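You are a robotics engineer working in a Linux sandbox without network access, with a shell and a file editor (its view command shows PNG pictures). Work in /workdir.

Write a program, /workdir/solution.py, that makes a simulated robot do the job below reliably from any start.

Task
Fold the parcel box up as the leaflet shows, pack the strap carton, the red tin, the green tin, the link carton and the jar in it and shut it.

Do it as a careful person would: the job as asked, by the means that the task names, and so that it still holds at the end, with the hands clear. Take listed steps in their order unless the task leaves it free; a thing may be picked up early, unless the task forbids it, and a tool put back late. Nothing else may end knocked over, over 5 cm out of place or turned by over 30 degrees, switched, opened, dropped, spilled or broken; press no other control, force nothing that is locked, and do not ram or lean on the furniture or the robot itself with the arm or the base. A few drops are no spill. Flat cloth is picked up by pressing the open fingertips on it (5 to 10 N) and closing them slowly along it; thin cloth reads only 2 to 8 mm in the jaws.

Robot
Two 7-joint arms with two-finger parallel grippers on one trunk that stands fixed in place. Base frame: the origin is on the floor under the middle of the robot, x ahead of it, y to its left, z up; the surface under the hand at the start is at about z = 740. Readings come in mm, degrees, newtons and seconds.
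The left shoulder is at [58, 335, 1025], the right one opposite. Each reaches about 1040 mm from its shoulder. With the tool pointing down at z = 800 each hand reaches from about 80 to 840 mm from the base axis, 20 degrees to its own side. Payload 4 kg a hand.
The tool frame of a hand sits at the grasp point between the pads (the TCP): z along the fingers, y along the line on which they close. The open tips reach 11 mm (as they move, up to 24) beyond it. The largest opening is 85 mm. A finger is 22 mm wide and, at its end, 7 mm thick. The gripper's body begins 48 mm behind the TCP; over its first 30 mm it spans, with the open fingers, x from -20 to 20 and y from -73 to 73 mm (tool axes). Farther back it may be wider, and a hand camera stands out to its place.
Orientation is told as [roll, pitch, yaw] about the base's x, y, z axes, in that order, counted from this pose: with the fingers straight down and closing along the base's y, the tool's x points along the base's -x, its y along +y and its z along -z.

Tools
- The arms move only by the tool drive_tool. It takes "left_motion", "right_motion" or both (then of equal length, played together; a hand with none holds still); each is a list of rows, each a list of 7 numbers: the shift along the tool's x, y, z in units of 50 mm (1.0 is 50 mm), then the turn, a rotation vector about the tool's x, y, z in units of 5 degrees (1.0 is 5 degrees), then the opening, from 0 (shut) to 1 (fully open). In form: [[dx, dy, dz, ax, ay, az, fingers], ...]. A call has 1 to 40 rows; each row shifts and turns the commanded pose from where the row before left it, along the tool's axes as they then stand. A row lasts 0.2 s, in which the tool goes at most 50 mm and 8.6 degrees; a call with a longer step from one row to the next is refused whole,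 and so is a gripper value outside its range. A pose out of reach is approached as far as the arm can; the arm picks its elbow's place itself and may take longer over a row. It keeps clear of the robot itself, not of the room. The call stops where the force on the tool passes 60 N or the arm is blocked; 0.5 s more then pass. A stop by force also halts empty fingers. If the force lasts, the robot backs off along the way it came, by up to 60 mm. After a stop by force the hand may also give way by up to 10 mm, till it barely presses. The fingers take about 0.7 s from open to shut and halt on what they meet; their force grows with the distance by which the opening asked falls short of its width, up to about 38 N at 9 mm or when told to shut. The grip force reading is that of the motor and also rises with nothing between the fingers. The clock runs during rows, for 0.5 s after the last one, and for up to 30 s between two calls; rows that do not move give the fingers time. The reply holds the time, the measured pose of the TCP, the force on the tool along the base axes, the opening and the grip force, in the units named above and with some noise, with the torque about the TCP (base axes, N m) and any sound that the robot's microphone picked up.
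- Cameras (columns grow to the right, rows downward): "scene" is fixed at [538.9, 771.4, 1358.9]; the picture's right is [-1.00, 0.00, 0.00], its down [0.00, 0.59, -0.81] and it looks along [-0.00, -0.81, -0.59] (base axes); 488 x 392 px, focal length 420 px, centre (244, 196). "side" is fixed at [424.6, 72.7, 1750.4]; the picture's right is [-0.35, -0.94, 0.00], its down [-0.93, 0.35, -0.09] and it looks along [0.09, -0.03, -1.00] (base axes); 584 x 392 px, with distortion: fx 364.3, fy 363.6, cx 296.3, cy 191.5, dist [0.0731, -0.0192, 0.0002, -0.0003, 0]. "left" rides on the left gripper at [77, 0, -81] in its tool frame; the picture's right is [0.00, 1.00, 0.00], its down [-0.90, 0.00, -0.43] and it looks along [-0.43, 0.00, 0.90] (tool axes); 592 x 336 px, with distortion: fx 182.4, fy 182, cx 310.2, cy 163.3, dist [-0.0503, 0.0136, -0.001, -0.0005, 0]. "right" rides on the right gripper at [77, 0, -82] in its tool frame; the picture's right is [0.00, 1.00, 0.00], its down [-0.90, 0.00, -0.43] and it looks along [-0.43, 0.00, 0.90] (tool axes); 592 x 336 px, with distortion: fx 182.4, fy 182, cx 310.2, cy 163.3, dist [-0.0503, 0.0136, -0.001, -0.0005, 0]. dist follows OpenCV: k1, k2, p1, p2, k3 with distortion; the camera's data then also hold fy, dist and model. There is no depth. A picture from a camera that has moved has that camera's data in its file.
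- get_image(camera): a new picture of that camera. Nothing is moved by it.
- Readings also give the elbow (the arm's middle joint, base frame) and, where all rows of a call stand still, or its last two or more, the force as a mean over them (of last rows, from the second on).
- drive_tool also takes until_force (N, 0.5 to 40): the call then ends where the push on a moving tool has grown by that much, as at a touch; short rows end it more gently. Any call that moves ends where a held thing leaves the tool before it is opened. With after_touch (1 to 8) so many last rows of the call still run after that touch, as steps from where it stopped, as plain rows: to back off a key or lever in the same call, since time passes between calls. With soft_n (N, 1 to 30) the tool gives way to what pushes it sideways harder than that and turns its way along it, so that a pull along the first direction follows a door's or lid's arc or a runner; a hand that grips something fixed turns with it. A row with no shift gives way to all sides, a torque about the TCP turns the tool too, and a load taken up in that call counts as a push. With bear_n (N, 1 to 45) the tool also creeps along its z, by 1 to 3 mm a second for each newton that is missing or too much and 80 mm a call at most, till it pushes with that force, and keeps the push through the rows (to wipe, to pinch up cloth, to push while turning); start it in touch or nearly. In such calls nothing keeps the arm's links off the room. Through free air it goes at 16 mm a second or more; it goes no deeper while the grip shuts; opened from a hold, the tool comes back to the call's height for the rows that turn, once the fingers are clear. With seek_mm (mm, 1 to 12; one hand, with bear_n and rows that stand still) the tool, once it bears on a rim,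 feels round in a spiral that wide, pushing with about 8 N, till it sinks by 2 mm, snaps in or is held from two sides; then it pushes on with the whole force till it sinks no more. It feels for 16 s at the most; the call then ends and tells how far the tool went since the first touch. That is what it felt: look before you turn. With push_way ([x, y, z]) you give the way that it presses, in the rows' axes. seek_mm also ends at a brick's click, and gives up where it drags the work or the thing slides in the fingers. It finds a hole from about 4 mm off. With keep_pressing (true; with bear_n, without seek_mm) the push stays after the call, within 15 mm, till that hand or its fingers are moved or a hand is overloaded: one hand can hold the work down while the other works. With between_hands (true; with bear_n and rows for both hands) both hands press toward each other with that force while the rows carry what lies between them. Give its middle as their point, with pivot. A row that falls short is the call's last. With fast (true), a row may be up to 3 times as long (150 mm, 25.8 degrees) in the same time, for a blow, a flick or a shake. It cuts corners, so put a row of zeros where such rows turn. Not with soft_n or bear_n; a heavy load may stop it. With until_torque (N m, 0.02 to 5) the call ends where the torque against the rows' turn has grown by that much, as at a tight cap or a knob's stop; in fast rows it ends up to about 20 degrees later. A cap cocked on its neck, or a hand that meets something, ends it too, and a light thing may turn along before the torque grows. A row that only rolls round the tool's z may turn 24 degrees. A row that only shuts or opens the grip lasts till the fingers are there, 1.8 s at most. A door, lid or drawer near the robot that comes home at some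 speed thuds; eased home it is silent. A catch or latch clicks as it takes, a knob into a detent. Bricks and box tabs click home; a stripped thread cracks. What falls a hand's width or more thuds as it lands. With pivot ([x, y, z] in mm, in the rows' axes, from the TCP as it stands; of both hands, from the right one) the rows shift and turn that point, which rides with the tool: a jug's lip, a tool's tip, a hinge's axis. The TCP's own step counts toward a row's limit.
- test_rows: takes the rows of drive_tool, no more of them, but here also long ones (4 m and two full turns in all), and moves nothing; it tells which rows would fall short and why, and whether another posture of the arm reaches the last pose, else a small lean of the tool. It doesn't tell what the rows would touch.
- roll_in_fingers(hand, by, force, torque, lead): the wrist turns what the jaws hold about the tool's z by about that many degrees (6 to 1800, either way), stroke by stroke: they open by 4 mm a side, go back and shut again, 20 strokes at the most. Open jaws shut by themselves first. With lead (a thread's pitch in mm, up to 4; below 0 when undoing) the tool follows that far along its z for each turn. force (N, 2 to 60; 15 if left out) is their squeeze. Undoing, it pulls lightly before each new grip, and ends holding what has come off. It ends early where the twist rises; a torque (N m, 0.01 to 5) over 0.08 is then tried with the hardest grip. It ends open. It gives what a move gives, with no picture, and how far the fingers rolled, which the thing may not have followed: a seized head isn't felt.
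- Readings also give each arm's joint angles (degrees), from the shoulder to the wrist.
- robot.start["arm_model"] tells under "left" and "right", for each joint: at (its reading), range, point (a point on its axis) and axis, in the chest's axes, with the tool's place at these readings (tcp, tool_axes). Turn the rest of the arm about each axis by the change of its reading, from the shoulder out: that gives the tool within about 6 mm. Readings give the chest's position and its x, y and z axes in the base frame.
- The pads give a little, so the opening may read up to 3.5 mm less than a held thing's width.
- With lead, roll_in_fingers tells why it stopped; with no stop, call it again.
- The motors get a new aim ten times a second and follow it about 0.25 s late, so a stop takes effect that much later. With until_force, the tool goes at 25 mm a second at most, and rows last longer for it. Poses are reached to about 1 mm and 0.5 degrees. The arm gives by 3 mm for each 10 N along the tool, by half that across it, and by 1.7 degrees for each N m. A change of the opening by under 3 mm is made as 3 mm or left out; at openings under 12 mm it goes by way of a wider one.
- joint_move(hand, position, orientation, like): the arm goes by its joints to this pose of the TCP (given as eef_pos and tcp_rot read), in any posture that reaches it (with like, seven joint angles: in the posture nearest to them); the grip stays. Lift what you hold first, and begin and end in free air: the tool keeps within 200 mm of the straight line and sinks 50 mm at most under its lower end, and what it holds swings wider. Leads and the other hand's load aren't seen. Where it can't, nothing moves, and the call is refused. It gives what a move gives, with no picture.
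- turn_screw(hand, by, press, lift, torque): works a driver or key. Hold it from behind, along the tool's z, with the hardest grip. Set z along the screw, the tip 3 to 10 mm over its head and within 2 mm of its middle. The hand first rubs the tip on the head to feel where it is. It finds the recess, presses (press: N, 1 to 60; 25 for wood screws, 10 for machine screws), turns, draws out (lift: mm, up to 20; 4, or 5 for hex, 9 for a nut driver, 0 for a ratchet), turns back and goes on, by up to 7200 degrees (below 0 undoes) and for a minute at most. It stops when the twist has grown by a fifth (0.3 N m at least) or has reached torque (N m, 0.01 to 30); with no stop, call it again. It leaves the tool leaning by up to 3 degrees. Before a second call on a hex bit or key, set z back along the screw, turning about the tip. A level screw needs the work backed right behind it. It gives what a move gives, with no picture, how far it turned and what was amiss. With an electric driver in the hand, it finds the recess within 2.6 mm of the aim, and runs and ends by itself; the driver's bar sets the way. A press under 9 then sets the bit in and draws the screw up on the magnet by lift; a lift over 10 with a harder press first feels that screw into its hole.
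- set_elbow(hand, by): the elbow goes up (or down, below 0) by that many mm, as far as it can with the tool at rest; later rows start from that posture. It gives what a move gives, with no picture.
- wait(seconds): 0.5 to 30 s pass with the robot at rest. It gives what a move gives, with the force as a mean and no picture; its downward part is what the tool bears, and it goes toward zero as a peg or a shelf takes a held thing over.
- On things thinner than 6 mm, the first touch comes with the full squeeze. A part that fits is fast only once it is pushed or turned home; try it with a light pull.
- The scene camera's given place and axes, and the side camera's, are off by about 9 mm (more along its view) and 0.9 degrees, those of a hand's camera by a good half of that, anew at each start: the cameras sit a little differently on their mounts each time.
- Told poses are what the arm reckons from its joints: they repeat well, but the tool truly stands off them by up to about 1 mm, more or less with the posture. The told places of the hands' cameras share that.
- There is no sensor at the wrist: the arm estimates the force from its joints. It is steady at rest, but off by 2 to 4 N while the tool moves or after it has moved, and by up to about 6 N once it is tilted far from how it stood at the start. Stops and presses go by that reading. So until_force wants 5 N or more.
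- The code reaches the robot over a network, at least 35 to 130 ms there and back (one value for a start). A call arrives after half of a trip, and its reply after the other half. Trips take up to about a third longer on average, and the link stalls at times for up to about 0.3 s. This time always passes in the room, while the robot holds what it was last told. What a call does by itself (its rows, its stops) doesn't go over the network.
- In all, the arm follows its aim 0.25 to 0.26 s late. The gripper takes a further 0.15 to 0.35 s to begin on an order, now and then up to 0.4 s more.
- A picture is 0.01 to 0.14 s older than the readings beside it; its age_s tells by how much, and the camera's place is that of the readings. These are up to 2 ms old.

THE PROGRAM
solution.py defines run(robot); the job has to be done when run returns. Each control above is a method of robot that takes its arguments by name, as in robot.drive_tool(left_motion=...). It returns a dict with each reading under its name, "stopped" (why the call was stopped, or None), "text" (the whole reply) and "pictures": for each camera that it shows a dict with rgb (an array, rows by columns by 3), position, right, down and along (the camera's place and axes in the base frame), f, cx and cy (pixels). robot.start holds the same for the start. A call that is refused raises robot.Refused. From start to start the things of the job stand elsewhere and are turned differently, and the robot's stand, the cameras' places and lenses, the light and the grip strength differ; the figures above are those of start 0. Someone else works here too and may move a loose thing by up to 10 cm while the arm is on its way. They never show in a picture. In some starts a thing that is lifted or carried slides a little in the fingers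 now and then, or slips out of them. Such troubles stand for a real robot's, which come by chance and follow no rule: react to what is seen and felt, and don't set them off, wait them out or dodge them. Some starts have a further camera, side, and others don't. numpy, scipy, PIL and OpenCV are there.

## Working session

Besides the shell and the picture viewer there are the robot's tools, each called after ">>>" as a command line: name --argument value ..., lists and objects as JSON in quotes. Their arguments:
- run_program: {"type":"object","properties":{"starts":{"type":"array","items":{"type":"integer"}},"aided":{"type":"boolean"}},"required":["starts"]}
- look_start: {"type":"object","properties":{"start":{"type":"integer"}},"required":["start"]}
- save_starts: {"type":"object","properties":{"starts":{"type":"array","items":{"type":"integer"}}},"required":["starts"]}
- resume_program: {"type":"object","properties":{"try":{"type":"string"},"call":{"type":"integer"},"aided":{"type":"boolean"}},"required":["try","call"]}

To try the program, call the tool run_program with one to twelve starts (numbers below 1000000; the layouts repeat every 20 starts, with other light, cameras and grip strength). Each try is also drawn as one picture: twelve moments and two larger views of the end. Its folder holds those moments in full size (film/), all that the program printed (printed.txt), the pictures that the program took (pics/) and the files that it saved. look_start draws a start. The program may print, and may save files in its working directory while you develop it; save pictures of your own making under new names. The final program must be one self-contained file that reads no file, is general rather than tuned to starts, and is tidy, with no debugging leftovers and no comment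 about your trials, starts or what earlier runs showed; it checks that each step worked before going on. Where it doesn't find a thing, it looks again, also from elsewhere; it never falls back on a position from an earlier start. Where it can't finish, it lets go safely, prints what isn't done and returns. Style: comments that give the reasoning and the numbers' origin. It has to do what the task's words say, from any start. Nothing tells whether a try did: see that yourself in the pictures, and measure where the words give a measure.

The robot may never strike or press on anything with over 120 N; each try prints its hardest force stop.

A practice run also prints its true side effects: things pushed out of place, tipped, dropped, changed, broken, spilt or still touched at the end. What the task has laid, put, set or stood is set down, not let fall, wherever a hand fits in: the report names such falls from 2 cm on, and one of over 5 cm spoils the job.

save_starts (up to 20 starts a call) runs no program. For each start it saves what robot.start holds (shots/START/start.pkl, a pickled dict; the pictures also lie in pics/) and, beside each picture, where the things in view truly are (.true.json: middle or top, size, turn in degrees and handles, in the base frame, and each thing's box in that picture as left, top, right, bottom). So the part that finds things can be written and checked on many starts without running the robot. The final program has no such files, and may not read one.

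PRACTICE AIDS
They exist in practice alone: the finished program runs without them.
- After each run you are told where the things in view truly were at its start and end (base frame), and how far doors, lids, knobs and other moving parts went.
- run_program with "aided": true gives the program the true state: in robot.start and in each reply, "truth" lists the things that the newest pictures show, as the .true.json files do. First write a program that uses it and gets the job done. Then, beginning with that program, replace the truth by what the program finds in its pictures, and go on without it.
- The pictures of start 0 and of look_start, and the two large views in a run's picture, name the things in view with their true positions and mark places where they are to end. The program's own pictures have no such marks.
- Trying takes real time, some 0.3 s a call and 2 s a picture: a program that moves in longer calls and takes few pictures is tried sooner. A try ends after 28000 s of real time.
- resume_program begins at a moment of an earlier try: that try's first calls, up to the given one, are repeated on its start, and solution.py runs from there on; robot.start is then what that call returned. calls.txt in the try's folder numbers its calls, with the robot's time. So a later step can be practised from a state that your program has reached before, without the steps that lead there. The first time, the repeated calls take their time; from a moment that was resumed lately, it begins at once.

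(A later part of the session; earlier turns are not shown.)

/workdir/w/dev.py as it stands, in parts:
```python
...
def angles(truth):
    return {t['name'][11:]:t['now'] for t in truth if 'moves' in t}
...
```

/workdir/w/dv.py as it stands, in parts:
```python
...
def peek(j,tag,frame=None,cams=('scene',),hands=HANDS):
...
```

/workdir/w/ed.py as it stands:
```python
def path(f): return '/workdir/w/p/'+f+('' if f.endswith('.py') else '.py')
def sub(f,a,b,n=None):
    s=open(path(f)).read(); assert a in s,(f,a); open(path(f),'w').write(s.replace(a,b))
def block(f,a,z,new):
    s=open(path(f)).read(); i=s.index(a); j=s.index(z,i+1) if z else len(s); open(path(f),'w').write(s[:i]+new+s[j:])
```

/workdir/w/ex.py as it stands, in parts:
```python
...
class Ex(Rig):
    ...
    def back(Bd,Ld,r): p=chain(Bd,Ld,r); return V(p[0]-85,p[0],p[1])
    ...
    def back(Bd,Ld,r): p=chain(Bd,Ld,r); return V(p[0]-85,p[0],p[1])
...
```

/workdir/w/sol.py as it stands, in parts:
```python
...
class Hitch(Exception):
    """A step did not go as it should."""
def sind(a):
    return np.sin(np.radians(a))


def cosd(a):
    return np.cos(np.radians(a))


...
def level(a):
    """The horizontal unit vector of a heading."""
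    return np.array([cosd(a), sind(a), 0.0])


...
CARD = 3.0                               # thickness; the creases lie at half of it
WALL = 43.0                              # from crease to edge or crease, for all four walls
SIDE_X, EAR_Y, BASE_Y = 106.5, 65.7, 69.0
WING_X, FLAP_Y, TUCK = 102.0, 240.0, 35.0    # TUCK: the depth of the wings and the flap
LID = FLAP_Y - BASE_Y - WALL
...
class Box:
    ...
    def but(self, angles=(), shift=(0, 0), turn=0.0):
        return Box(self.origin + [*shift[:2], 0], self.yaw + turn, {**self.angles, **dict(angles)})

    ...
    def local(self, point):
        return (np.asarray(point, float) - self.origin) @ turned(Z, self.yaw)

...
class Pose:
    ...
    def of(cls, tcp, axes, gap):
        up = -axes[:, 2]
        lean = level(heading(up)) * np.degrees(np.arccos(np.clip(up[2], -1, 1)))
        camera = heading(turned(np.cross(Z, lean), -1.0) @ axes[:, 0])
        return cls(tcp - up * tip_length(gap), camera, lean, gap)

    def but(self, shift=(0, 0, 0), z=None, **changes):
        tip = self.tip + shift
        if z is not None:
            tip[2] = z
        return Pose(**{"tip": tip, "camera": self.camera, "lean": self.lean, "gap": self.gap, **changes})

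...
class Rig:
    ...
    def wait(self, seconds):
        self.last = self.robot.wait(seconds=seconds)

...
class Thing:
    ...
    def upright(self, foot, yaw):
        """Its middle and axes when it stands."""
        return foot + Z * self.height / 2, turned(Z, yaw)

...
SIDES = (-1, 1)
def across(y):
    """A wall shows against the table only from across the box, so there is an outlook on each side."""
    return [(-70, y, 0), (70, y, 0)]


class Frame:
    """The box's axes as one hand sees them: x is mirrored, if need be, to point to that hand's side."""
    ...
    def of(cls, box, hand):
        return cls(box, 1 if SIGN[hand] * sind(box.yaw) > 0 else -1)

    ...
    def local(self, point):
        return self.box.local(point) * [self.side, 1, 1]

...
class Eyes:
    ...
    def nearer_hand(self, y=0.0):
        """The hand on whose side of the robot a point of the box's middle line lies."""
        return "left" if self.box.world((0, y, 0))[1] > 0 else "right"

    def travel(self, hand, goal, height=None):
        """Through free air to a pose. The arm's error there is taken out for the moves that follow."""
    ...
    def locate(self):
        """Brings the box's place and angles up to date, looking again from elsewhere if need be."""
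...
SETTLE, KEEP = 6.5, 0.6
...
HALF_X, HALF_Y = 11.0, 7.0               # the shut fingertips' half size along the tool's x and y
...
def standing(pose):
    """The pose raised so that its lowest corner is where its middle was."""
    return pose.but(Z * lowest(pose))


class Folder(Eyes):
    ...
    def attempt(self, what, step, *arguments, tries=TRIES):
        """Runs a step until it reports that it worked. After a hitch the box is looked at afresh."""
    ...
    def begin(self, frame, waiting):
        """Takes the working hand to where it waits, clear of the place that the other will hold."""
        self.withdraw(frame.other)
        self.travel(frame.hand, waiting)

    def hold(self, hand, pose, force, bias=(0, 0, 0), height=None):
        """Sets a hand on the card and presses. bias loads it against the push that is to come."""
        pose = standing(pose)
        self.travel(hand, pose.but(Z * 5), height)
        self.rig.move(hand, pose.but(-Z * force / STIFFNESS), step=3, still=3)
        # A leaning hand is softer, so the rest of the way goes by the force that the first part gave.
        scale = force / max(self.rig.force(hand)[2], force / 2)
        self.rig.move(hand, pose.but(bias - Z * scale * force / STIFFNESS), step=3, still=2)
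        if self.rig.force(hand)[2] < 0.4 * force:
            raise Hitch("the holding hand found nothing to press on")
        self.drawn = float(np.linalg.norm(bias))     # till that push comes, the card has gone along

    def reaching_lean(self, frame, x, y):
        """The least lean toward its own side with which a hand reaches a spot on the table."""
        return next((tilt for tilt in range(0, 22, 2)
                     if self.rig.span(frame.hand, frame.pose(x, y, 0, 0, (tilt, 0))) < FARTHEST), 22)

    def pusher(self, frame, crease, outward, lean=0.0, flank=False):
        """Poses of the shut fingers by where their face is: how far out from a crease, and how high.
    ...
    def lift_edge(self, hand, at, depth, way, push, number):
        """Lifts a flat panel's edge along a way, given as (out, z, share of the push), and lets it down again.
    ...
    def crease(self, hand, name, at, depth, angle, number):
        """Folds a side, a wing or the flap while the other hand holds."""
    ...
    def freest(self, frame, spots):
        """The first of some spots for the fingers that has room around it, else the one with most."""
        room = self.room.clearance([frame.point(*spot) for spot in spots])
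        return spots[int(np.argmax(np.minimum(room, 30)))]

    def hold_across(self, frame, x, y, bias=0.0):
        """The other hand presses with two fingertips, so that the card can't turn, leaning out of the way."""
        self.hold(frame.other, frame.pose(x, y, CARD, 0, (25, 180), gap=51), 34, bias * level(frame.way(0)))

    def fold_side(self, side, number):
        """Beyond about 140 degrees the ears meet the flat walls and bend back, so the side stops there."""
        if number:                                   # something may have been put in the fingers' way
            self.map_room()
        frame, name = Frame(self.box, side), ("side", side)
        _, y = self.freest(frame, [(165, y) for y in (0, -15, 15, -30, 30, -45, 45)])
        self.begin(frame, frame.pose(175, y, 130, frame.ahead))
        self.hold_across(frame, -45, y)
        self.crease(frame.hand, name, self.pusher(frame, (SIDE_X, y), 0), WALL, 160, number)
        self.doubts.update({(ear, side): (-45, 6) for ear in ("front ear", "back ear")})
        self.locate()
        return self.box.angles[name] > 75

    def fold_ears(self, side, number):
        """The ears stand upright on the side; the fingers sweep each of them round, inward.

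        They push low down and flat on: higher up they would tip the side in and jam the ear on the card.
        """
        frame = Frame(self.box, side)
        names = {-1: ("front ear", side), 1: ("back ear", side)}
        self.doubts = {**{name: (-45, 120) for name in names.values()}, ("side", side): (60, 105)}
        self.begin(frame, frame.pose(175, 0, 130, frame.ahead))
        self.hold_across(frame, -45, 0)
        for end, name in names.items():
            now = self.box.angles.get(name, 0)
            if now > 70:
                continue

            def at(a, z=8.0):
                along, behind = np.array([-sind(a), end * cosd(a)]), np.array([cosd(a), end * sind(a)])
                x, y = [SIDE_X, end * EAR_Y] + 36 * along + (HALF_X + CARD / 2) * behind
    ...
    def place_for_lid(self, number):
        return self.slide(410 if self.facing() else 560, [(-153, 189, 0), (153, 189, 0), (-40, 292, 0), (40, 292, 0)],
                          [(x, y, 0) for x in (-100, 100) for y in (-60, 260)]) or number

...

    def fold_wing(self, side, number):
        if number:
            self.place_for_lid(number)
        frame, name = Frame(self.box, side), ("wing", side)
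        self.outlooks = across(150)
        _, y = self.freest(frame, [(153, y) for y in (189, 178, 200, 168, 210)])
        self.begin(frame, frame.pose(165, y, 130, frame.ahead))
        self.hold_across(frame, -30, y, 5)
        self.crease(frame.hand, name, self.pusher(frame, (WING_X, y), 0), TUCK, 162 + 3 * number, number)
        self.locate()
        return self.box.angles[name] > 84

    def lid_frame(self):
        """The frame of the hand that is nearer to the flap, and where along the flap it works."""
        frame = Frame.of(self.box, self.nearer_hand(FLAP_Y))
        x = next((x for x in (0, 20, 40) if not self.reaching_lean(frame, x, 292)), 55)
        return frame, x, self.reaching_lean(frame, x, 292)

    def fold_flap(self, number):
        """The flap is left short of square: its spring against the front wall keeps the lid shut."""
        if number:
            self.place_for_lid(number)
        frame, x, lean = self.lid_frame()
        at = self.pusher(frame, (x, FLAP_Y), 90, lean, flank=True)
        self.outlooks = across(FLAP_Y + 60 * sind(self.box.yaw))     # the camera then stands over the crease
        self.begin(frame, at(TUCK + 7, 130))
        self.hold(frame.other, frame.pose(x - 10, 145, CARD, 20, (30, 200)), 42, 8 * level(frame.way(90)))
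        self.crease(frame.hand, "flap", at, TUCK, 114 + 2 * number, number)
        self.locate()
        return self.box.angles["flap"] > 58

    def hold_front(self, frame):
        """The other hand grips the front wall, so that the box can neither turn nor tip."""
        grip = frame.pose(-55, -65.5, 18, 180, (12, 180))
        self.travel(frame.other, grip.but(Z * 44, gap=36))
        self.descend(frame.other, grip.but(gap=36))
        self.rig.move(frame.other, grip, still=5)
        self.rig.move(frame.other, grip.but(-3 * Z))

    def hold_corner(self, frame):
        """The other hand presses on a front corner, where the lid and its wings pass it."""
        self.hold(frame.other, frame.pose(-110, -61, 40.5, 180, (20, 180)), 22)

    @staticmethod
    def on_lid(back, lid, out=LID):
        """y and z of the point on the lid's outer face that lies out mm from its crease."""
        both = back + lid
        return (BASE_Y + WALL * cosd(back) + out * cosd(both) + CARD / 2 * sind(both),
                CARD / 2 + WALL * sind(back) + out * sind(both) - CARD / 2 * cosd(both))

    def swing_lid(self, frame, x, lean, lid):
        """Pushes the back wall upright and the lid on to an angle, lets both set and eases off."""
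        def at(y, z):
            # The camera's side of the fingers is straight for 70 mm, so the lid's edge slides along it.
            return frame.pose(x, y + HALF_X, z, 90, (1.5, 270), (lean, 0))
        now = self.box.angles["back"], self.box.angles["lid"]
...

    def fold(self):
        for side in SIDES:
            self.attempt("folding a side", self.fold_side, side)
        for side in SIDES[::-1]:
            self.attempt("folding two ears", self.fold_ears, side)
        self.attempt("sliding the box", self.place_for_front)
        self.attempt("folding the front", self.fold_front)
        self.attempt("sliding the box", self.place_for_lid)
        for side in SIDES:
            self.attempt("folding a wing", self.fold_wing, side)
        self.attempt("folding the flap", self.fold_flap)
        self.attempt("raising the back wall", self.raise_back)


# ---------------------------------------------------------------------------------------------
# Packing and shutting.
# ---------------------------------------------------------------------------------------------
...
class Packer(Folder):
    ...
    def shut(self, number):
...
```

View /workdir/w/a.png

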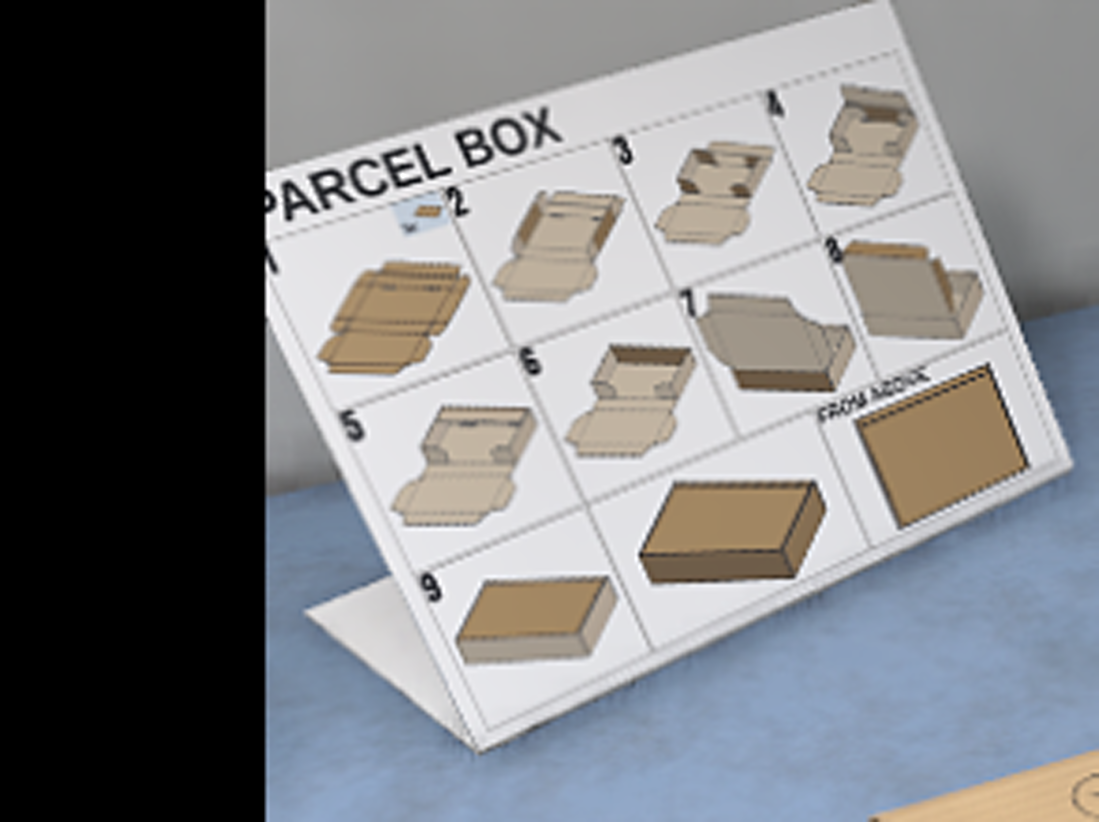

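```bash
cd /workdir/w; python3 - <<'F'
from ed import *
sub('e_fold','''    def hold(self, hand, pose, force, bias=(0, 0, 0), height=None):
        """Sets a hand on the card and presses. bias loads it against the push that is to come."""
        pose = standing(pose)
        self.travel(hand, pose.but(Z * 5), height)
''','''    def hold(self, hand, pose, force, bias=(0, 0, 0), height=None):
        """Sets a hand on the card and presses."""
        self.travel(hand, standing(pose).but(Z * 5), height)
        self.press(hand, pose, force, bias)

    def press(self, hand, pose, force, bias):
        """bias loads the hand against the push that is to come."""
        pose = standing(pose)
''')
sub('e_fold','''    def hold_across(self, frame, x, y, bias=0.0):
        """The other hand presses with two fingertips, so that the card can't turn, leaning out of the way."""
        self.hold(frame.other, frame.pose(x, y, CARD, 0, (25, 180), gap=51), 34, bias * level(frame.way(0)))
''','''    @staticmethod
    def two_fingers(frame, x, y):
        """The other hand presses with two fingertips, so that the card can't turn, leaning out of the way."""
        return frame.pose(x, y, CARD, 0, (25, 180), gap=51)
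''')
sub('e_fold','self.hold_across(frame, -45, y)','self.hold(frame.other, self.two_fingers(frame, -45, y), 34)')
sub('e_fold','self.hold_across(frame, -45, 0)','self.hold(frame.other, self.two_fingers(frame, -45, 0), 34)')
block('e_fold','    def fold_wing(self','    def fold(self):','''    def lid_frame(self):
        """The frame of the hand that is nearer to the flap, and where along the flap it works."""
        frame = Frame.of(self.box, self.nearer_hand(FLAP_Y))
        x = next((x for x in (0, 20, 40) if not self.reaching_lean(frame, x, 292)), 55)
        return frame, x, self.reaching_lean(frame, x, 292)

    def raise_back(self, number):
        """Lifts the flat lid by its far edge and pushes it upright. The back wall's crease has the longest lever."""
        if number:
            self.place_for_lid(number)
        frame, x, lean = self.lid_frame()
        at, depth = self.pusher(frame, (x, BASE_Y), 90, lean, flank=True), FLAP_Y + TUCK - BASE_Y
        self.begin(frame, at(depth + 7, 130))
        self.hold(frame.other, frame.pose(x - 10, -25, CARD, 0, (25, 180)), 30, 5 * level(frame.way(90)))
        self.doubts, self.ceiling = {"back": (0, 90), "lid": (-9, 45), "flap": (-9, 45)}, 215.0
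        self.lift_edge(frame.hand, at, depth, [(depth * cosd(a), (depth - 12) * sind(a), max(1 - a / 60, 0))
                                               for a in range(2, 99, 4)], 11, number)
        self.box.angles["back"] = 42
        self.locate()
        return self.box.angles["back"] > 35

    def fold_on_lid(self, frame, pose, force, bias, *crease):
        """The other hand lays the lid on the table for a fold. The light box rocks up meanwhile, and then back."""
        out = frame.local(pose.tip)[1] + pose.gap / 2 + HALF_Y - BASE_Y
        arc = [standing(pose).but(out * ((cosd(a) - 1) * level(frame.way(90)) + sind(a) * Z))
               for a in np.linspace(self.box.angles["back"] + self.box.angles["lid"] + 10, 3, 9)]
        self.travel(frame.other, arc[0])
        self.rig.move(frame.other, *arc, step=10)
        self.press(frame.other, pose, force, bias)
        self.crease(frame.hand, *crease)
        self.rig.move(frame.hand, self.rig.aim[frame.hand].but(z=self.table + 130))
        self.rig.move(frame.other, *arc[::-1], step=10)
        self.doubts.update(back=(15, 60), lid=(-9, 30))
        self.locate()

    def fold_wing(self, side, number):
        if number:
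            self.place_for_lid(number)
        frame, name = Frame(self.box, side), ("wing", side)
        self.outlooks = across(100)
        _, y = self.freest(frame, [(153, y) for y in (189, 178, 200, 168, 210)])
        self.begin(frame, frame.pose(165, y, 130, frame.ahead))
        self.fold_on_lid(frame, self.two_fingers(frame, -30, y), 34, 5 * level(frame.way(0)),
                         name, self.pusher(frame, (WING_X, y), 0), TUCK, 162 + 3 * number, number)
        return self.box.angles[name] > 84

    def fold_flap(self, number):
        """The flap is left short of square: its spring against the front wall keeps the lid shut."""
        if number:
            self.place_for_lid(number)
        frame, x, lean = self.lid_frame()
        at = self.pusher(frame, (x, FLAP_Y), 90, lean, flank=True)
        self.outlooks = across(20)
        self.begin(frame, at(TUCK + 7, 130))
        self.fold_on_lid(frame, frame.pose(x - 10, 145, CARD, 20, (30, 200)), 42, 8 * level(frame.way(90)),
                         "flap", at, TUCK, 114 + 2 * number, number)
        return self.box.angles["flap"] > 58

    def hold_corner(self, frame):
        """The other hand presses on a front corner, where the lid and its wings pass it."""
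        self.hold(frame.other, frame.pose(-110, -61, 40.5, 180, (20, 180)), 22)

    @staticmethod
    def on_lid(back, lid, out=LID):
        """y and z of the point on the lid's outer face that lies out mm from its crease."""
        both = back + lid
        return (BASE_Y + WALL * cosd(back) + out * cosd(both) + CARD / 2 * sind(both),
                CARD / 2 + WALL * sind(back) + out * sind(both) - CARD / 2 * cosd(both))

    def swing_lid(self, frame, x, lean, lid):
        """Pushes the back wall upright and the lid on to an angle, lets both set and eases off."""
        def at(y, z):
            # The camera's side of the fingers is straight for 70 mm, so the lid's edge slides along it.
            return frame.pose(x, y + HALF_X, z, 90, (1.5, 270), (lean, 0))
        now = self.box.angles["back"], self.box.angles["lid"]
        y, z = self.on_lid(*now)
        self.travel(frame.hand, at(min(y + 28, 252), max(z - 40, 8)))
        # The fingers rise faster than the lid's edge: friction then pulls the lid straight, not crooked.
        way = [at(y, z - below) for back, below in zip(np.linspace(now[0], 90, 7), np.linspace(36, 10, 7))
               for y, z in [self.on_lid(back, now[1] + 6)] if z - below > 8]
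        over = [at(*self.on_lid(90, a, 116)) for a in (25, 45, lid) if now[1] + 10 < a <= lid]
        self.rig.move(frame.hand, *way, *over, step=8)
        self.rig.wait(SETTLE)
        self.box.angles.update(back=KEEP * 90, lid=KEEP * lid)
        away = [at(*self.on_lid(back, KEEP * lid, 116)) for back in (85, 70, 55, 42)]
        self.rig.move(frame.hand, *over[-2::-1], *away, away[-1].but(z=self.table + self.ceiling), step=10)

''')
sub('e_fold','''        for side in SIDES:
            self.attempt("folding a wing", self.fold_wing, side)
        self.attempt("folding the flap", self.fold_flap)
        self.attempt("raising the back wall", self.raise_back)
''','''        self.attempt("raising the back wall", self.raise_back)
        for side in SIDES:
            self.attempt("folding a wing", self.fold_wing, side)
        self.attempt("folding the flap", self.fold_flap)
''')
F
cat >> dv.py <<'F'
def backtrace(j,split=40):
    le=j.lift_edge; HIDE[:]=['back ear','front ear','side','wing']
    def l2(hand,*a):
        frame=Frame.of(j.box,hand); mv=j.rig.move
        def move(h,*w,**k):
            parts=[w[i:i+2] for i in range(0,len(w),2)]
            for p in parts:
                mv(h,*p,**k); peek(j,frame.local(p[-1].tip),frame,('scene',),hands=(hand,))
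        j.rig.move=move
        try: return le(hand,*a)
        finally: j.rig.move=mv; j.lift_edge=le
    j.lift_edge=l2
def stop_at(j,what):
    at=j.attempt
    def a2(w,*a,**k):
        if w.startswith(what): raise Hitch('stop')
        return at(w,*a,**k)
    j.attempt=a2
F
./mk 130_start74 8 "backtrace(j); stop_at(j,'packing')"
```

```text
STEP 8 call 231 t=573 folding a wing [-1]
```

>>> resume_program --try "130_start74" --call 231 --aided true

```text
start 74: the program ran to its end; ended at 1129 s after 221 calls; force stops 0; side effects: none; picture: runs/131_start74/film.png
truly, at the start (base frame, mm): parcel box middle [450.0, 6.0, 741.0], turned -77.0 degrees; strap carton middle [335.0, 326.0, 749.0], turned 93.0 degrees; parcel box inside top [452.0, 7.0, 743.0], turned -77.0 degrees; red tin middle [504.0, 238.0, 752.0], turned -92.0 degrees; green tin middle [542.0, -335.0, 752.0], turned -51.0 degrees; link carton middle [437.0, -252.0, 749.0], turned -9.0 degrees; jar middle [436.0, -362.0, 754.0], turned -96.0 degrees; parcel box right side middle [478.0, -119.0, 741.0], turned to 0.0 degrees (shut 90.0, open 0.0); parcel box left back ear middle [510.0, 151.0, 741.0], turned to 0.0 degrees (shut 90.0, open 0.0); parcel box right front ear middle [388.0, -139.0, 741.0], turned to -0.0 degrees (shut 90.0, open 0.0); parcel box left lid wing middle [599.0, 161.0, 741.0], turned to 0.0 degrees (shut 90.0, open 0.0); parcel box left side middle [422.0, 131.0, 741.0], turned to 0.0 degrees (shut 90.0, open 0.0); parcel box right back ear middle [566.0, -99.0, 741.0], turned to 0.0 degrees (shut 90.0, open 0.0); parcel box back wall middle [539.0, 26.0, 741.0], turned to -0.0 degrees (shut 90.0, open 0.0); parcel box left front ear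 middle [331.0, 111.0, 741.0], turned to -0.0 degrees (shut 90.0, open 0.0); parcel box lid middle [622.0, 45.0, 741.0], turned to -0.0 degrees (shut 90.0, open 0.0)
truly, at the end (base frame, mm): parcel box middle [432.0, 7.0, 742.0], turned -91.0 degrees; strap carton middle [335.0, 326.0, 749.0], turned 93.0 degrees; parcel box inside top [434.0, 7.0, 743.0], turned -91.0 degrees; red tin middle [504.0, 238.0, 752.0], turned -92.0 degrees; green tin middle [542.0, -335.0, 752.0], turned -51.0 degrees; link carton middle [437.0, -252.0, 749.0], turned -9.0 degrees; jar middle [436.0, -362.0, 754.0], turned -96.0 degrees; tail strap middle [377.0, 461.0, 759.0], turned -90.0 degrees; buckle strap middle [333.0, 463.0, 759.0], turned -90.0 degrees; strap rest middle [355.0, 460.0, 748.0], turned -90.0 degrees; dish middle [480.0, 425.0, 747.0], turned -90.0 degrees; sanding block middle [360.0, 590.0, 751.0], turned -10.0 degrees; deep steel case middle [472.0, 650.0, 768.0], turned -90.0 degrees; watch leaflet middle [653.0, 630.0, 873.0], turned -90.0 degrees; parcel box left side middle [434.0, 114.0, 763.0], turned to 89.4 degrees (shut 90.0, open 0.0); parcel box right side middle [431.0, -100.0, 763.0], turned to 89.1 degrees (shut 90.0, open 0.0)
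truly, parts that move: parcel box right side turns from 90 (shut) to 0 (open) degrees: 0 at the start, 0 to 148.1 on the way, 89.1 at the end; parcel box left back ear turns from 90 (shut) to 0 (open) degrees: 0 at the start, -32.2 to 142.1 on the way, 82.5 at the end; parcel box right front ear turns from 90 (shut) to 0 (open) degrees: -0 at the start, -34.2 to 142.3 on the way, 89.5 at the end; parcel box left lid wing turns from 90 (shut) to 0 (open) degrees: 0 at the start, 0 to 0 on the way, -0 at the end; parcel box left side turns from 90 (shut) to 0 (open) degrees: 0 at the start, 0 to 147.6 on the way, 89.4 at the end; parcel box right back ear turns from 90 (shut) to 0 (open) degrees: 0 at the start, -34.1 to 144.1 on the way, 83.5 at the end; parcel box back wall turns from 90 (shut) to 0 (open) degrees: -0 at the start, -0.1 to 14.1 on the way, -0 at the end; parcel box left front ear turns from 90 (shut) to 0 (open) degrees: -0 at the start, -32.2 to 142.8 on the way, 89.5 at the end
raising the back wall: a pose is out of reach
raising the back wall: a pose is out of reach
raising the back wall: a pose is out of reach
raising the back wall: a pose is out of reach
raising the back wall: a pose is out of reach
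FAILED raising the back wall did not work
```

```bash
cd /workdir/w; grep -v "out of reach" $(ls -d /workdir/runs/131*)/log.txt | cut -c1-190
```

```text
STEP 8 call 231 t=573 raising the back wall []
  [ 62.2 253.1 215. ] n239 | [-0.2  0.3  1. ] 0.4 t0 front=89 top=90 inner=89
  [ 40. 299.  40.] n241 r[ 40.  298.3  38.8] F[-1.   0.3 -0.6] | [0.8 0.3 1. ] 0.4 t0 front=89 top=90 inner=89
  [ 40.  299.    6.2] n243 r[ 39.6 297.9   5.8] F[ 0.3  0.6 -0.9] | [0.8 0.3 1. ] 0.4 t0 front=89 top=90 inner=89
  [ 40.  297.   -4.8] n245 r[ 39.8 297.1  -0.7] F[ 0.8 -0.8  5.6] | [0.8 0.3 1. ] 0.4 t0 front=89 top=90 inner=89
  [ 40.  274.   -4.8] n247 r[ 42.  286.3   0. ] F[-1.6 19.3 -1.5] | [0.8 0.3 1. ] 0.4 t0 front=89 top=90 inner=89
  [ 40.  274.   -3.8] n249 r[ 42.2 286.1   0.1] F[-1.9 19.7 -1.7] | [0.8 0.3 1. ] 0.4 t0 front=89 top=90 inner=89
  [ 40.  274.1  20.5] n251 r[ 42.9 284.1  25. ] F[ 0.1 16.2 -0.7] | [0.8 0.3 1. ] 0.4 t0 front=89 top=90 inner=89 back=2
  [ 40.  270.7  47.1] n253 r[ 43.  278.5  50.9] F[ 0.4 14.1 -0.2] | [0.8 0.3 1. ] 0.4 t0 front=89 top=90 inner=89 back=6
  [ 40.  263.4  72.9] n255 r[ 43.1 269.6  76.8] F[ 1.5 10.4 -0.1] | [0.8 0.3 1. ] 0.4 t0 front=89 top=90 inner=89 back=9 flap=2
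  [ 40.  252.4  97.2] n257 r[ 42.4 256.1 100.1] F[ 2.1  7.3 -0.1] | [1.8 0.3 1. ] 0.4 t0 front=89 top=90 inner=89 back=10 flap=2
  [ 40.  237.9 119.6] n259 r[ 40.6 239.7 120.3] F[ 0.5  5.1 -1.4] | [1.8 0.3 1. ] 0.4 t0 front=89 top=90 inner=89 back=11 flap=2
  [ 40.  220.3 139.7] n261 | [1.8 0.3 1. ] 0.4 t0 front=89 top=90 inner=90 back=14 flap=2
  [ 40.  199.9 157.1] n263 | [1.8 0.3 1. ] 0.4 t0 front=89 top=90 inner=90
  [ 40.  176.7 171.5] n265 | [1.8 0.3 1. ] 0.4 t0 front=89 top=90 inner=90
  [ 40.  150.5 182.5] n267 | [1.8 0.3 1. ] 0.4 t0 front=89 top=90 inner=90
  [ 40.  122.8 190. ] n269 | [1.8 1.3 1. ] 0.4 t0 front=89 top=90 inner=90
  [ 40.   94.4 193.7] n271 | [1.8 1.3 1. ] 0.4 t0 front=89 top=90 inner=90
  [ 40.   65.6 193.7] n273 | [1.8 1.3 1. ] 0.4 t0 front=89 top=90 inner=90
  [ 40.   51.3 192.3] n275 | [1.8 1.3 1. ] 0.4 t0 front=89 top=90 inner=90
  pic20 n285 share 1.00 box [414.4   5.5] 268.5 err [-0.5 -0.4] 0.5 back=2(-0) lid=8 flap=0
 RETRY 1
  pic26 n316 share 1.00 box [418.1   5.7] 268.5 err [-0.3 -0.1] 0.5 back=0(-0) lid=12 flap=0
 RETRY 2
  pic32 n351 share 1.00 box [421.4   7.2] 268.6 err [0.2 0.6] 0.4 back=0(-0) lid=12 flap=0
 RETRY 3
  pic38 n385 share 1.00 box [424.7   6.6] 268.7 err [-0.4  0.3] 0.3 back=0(-0) lid=12 flap=0
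 RETRY 4
  pic44 n421 share 1.00 box [428.4   6.5] 268.8 err [-0.5  0.6] 0.2 back=0(-0) lid=12 flap=0
 RETRY 5
FAILED raising the back wall did not work
END 1129.1
```

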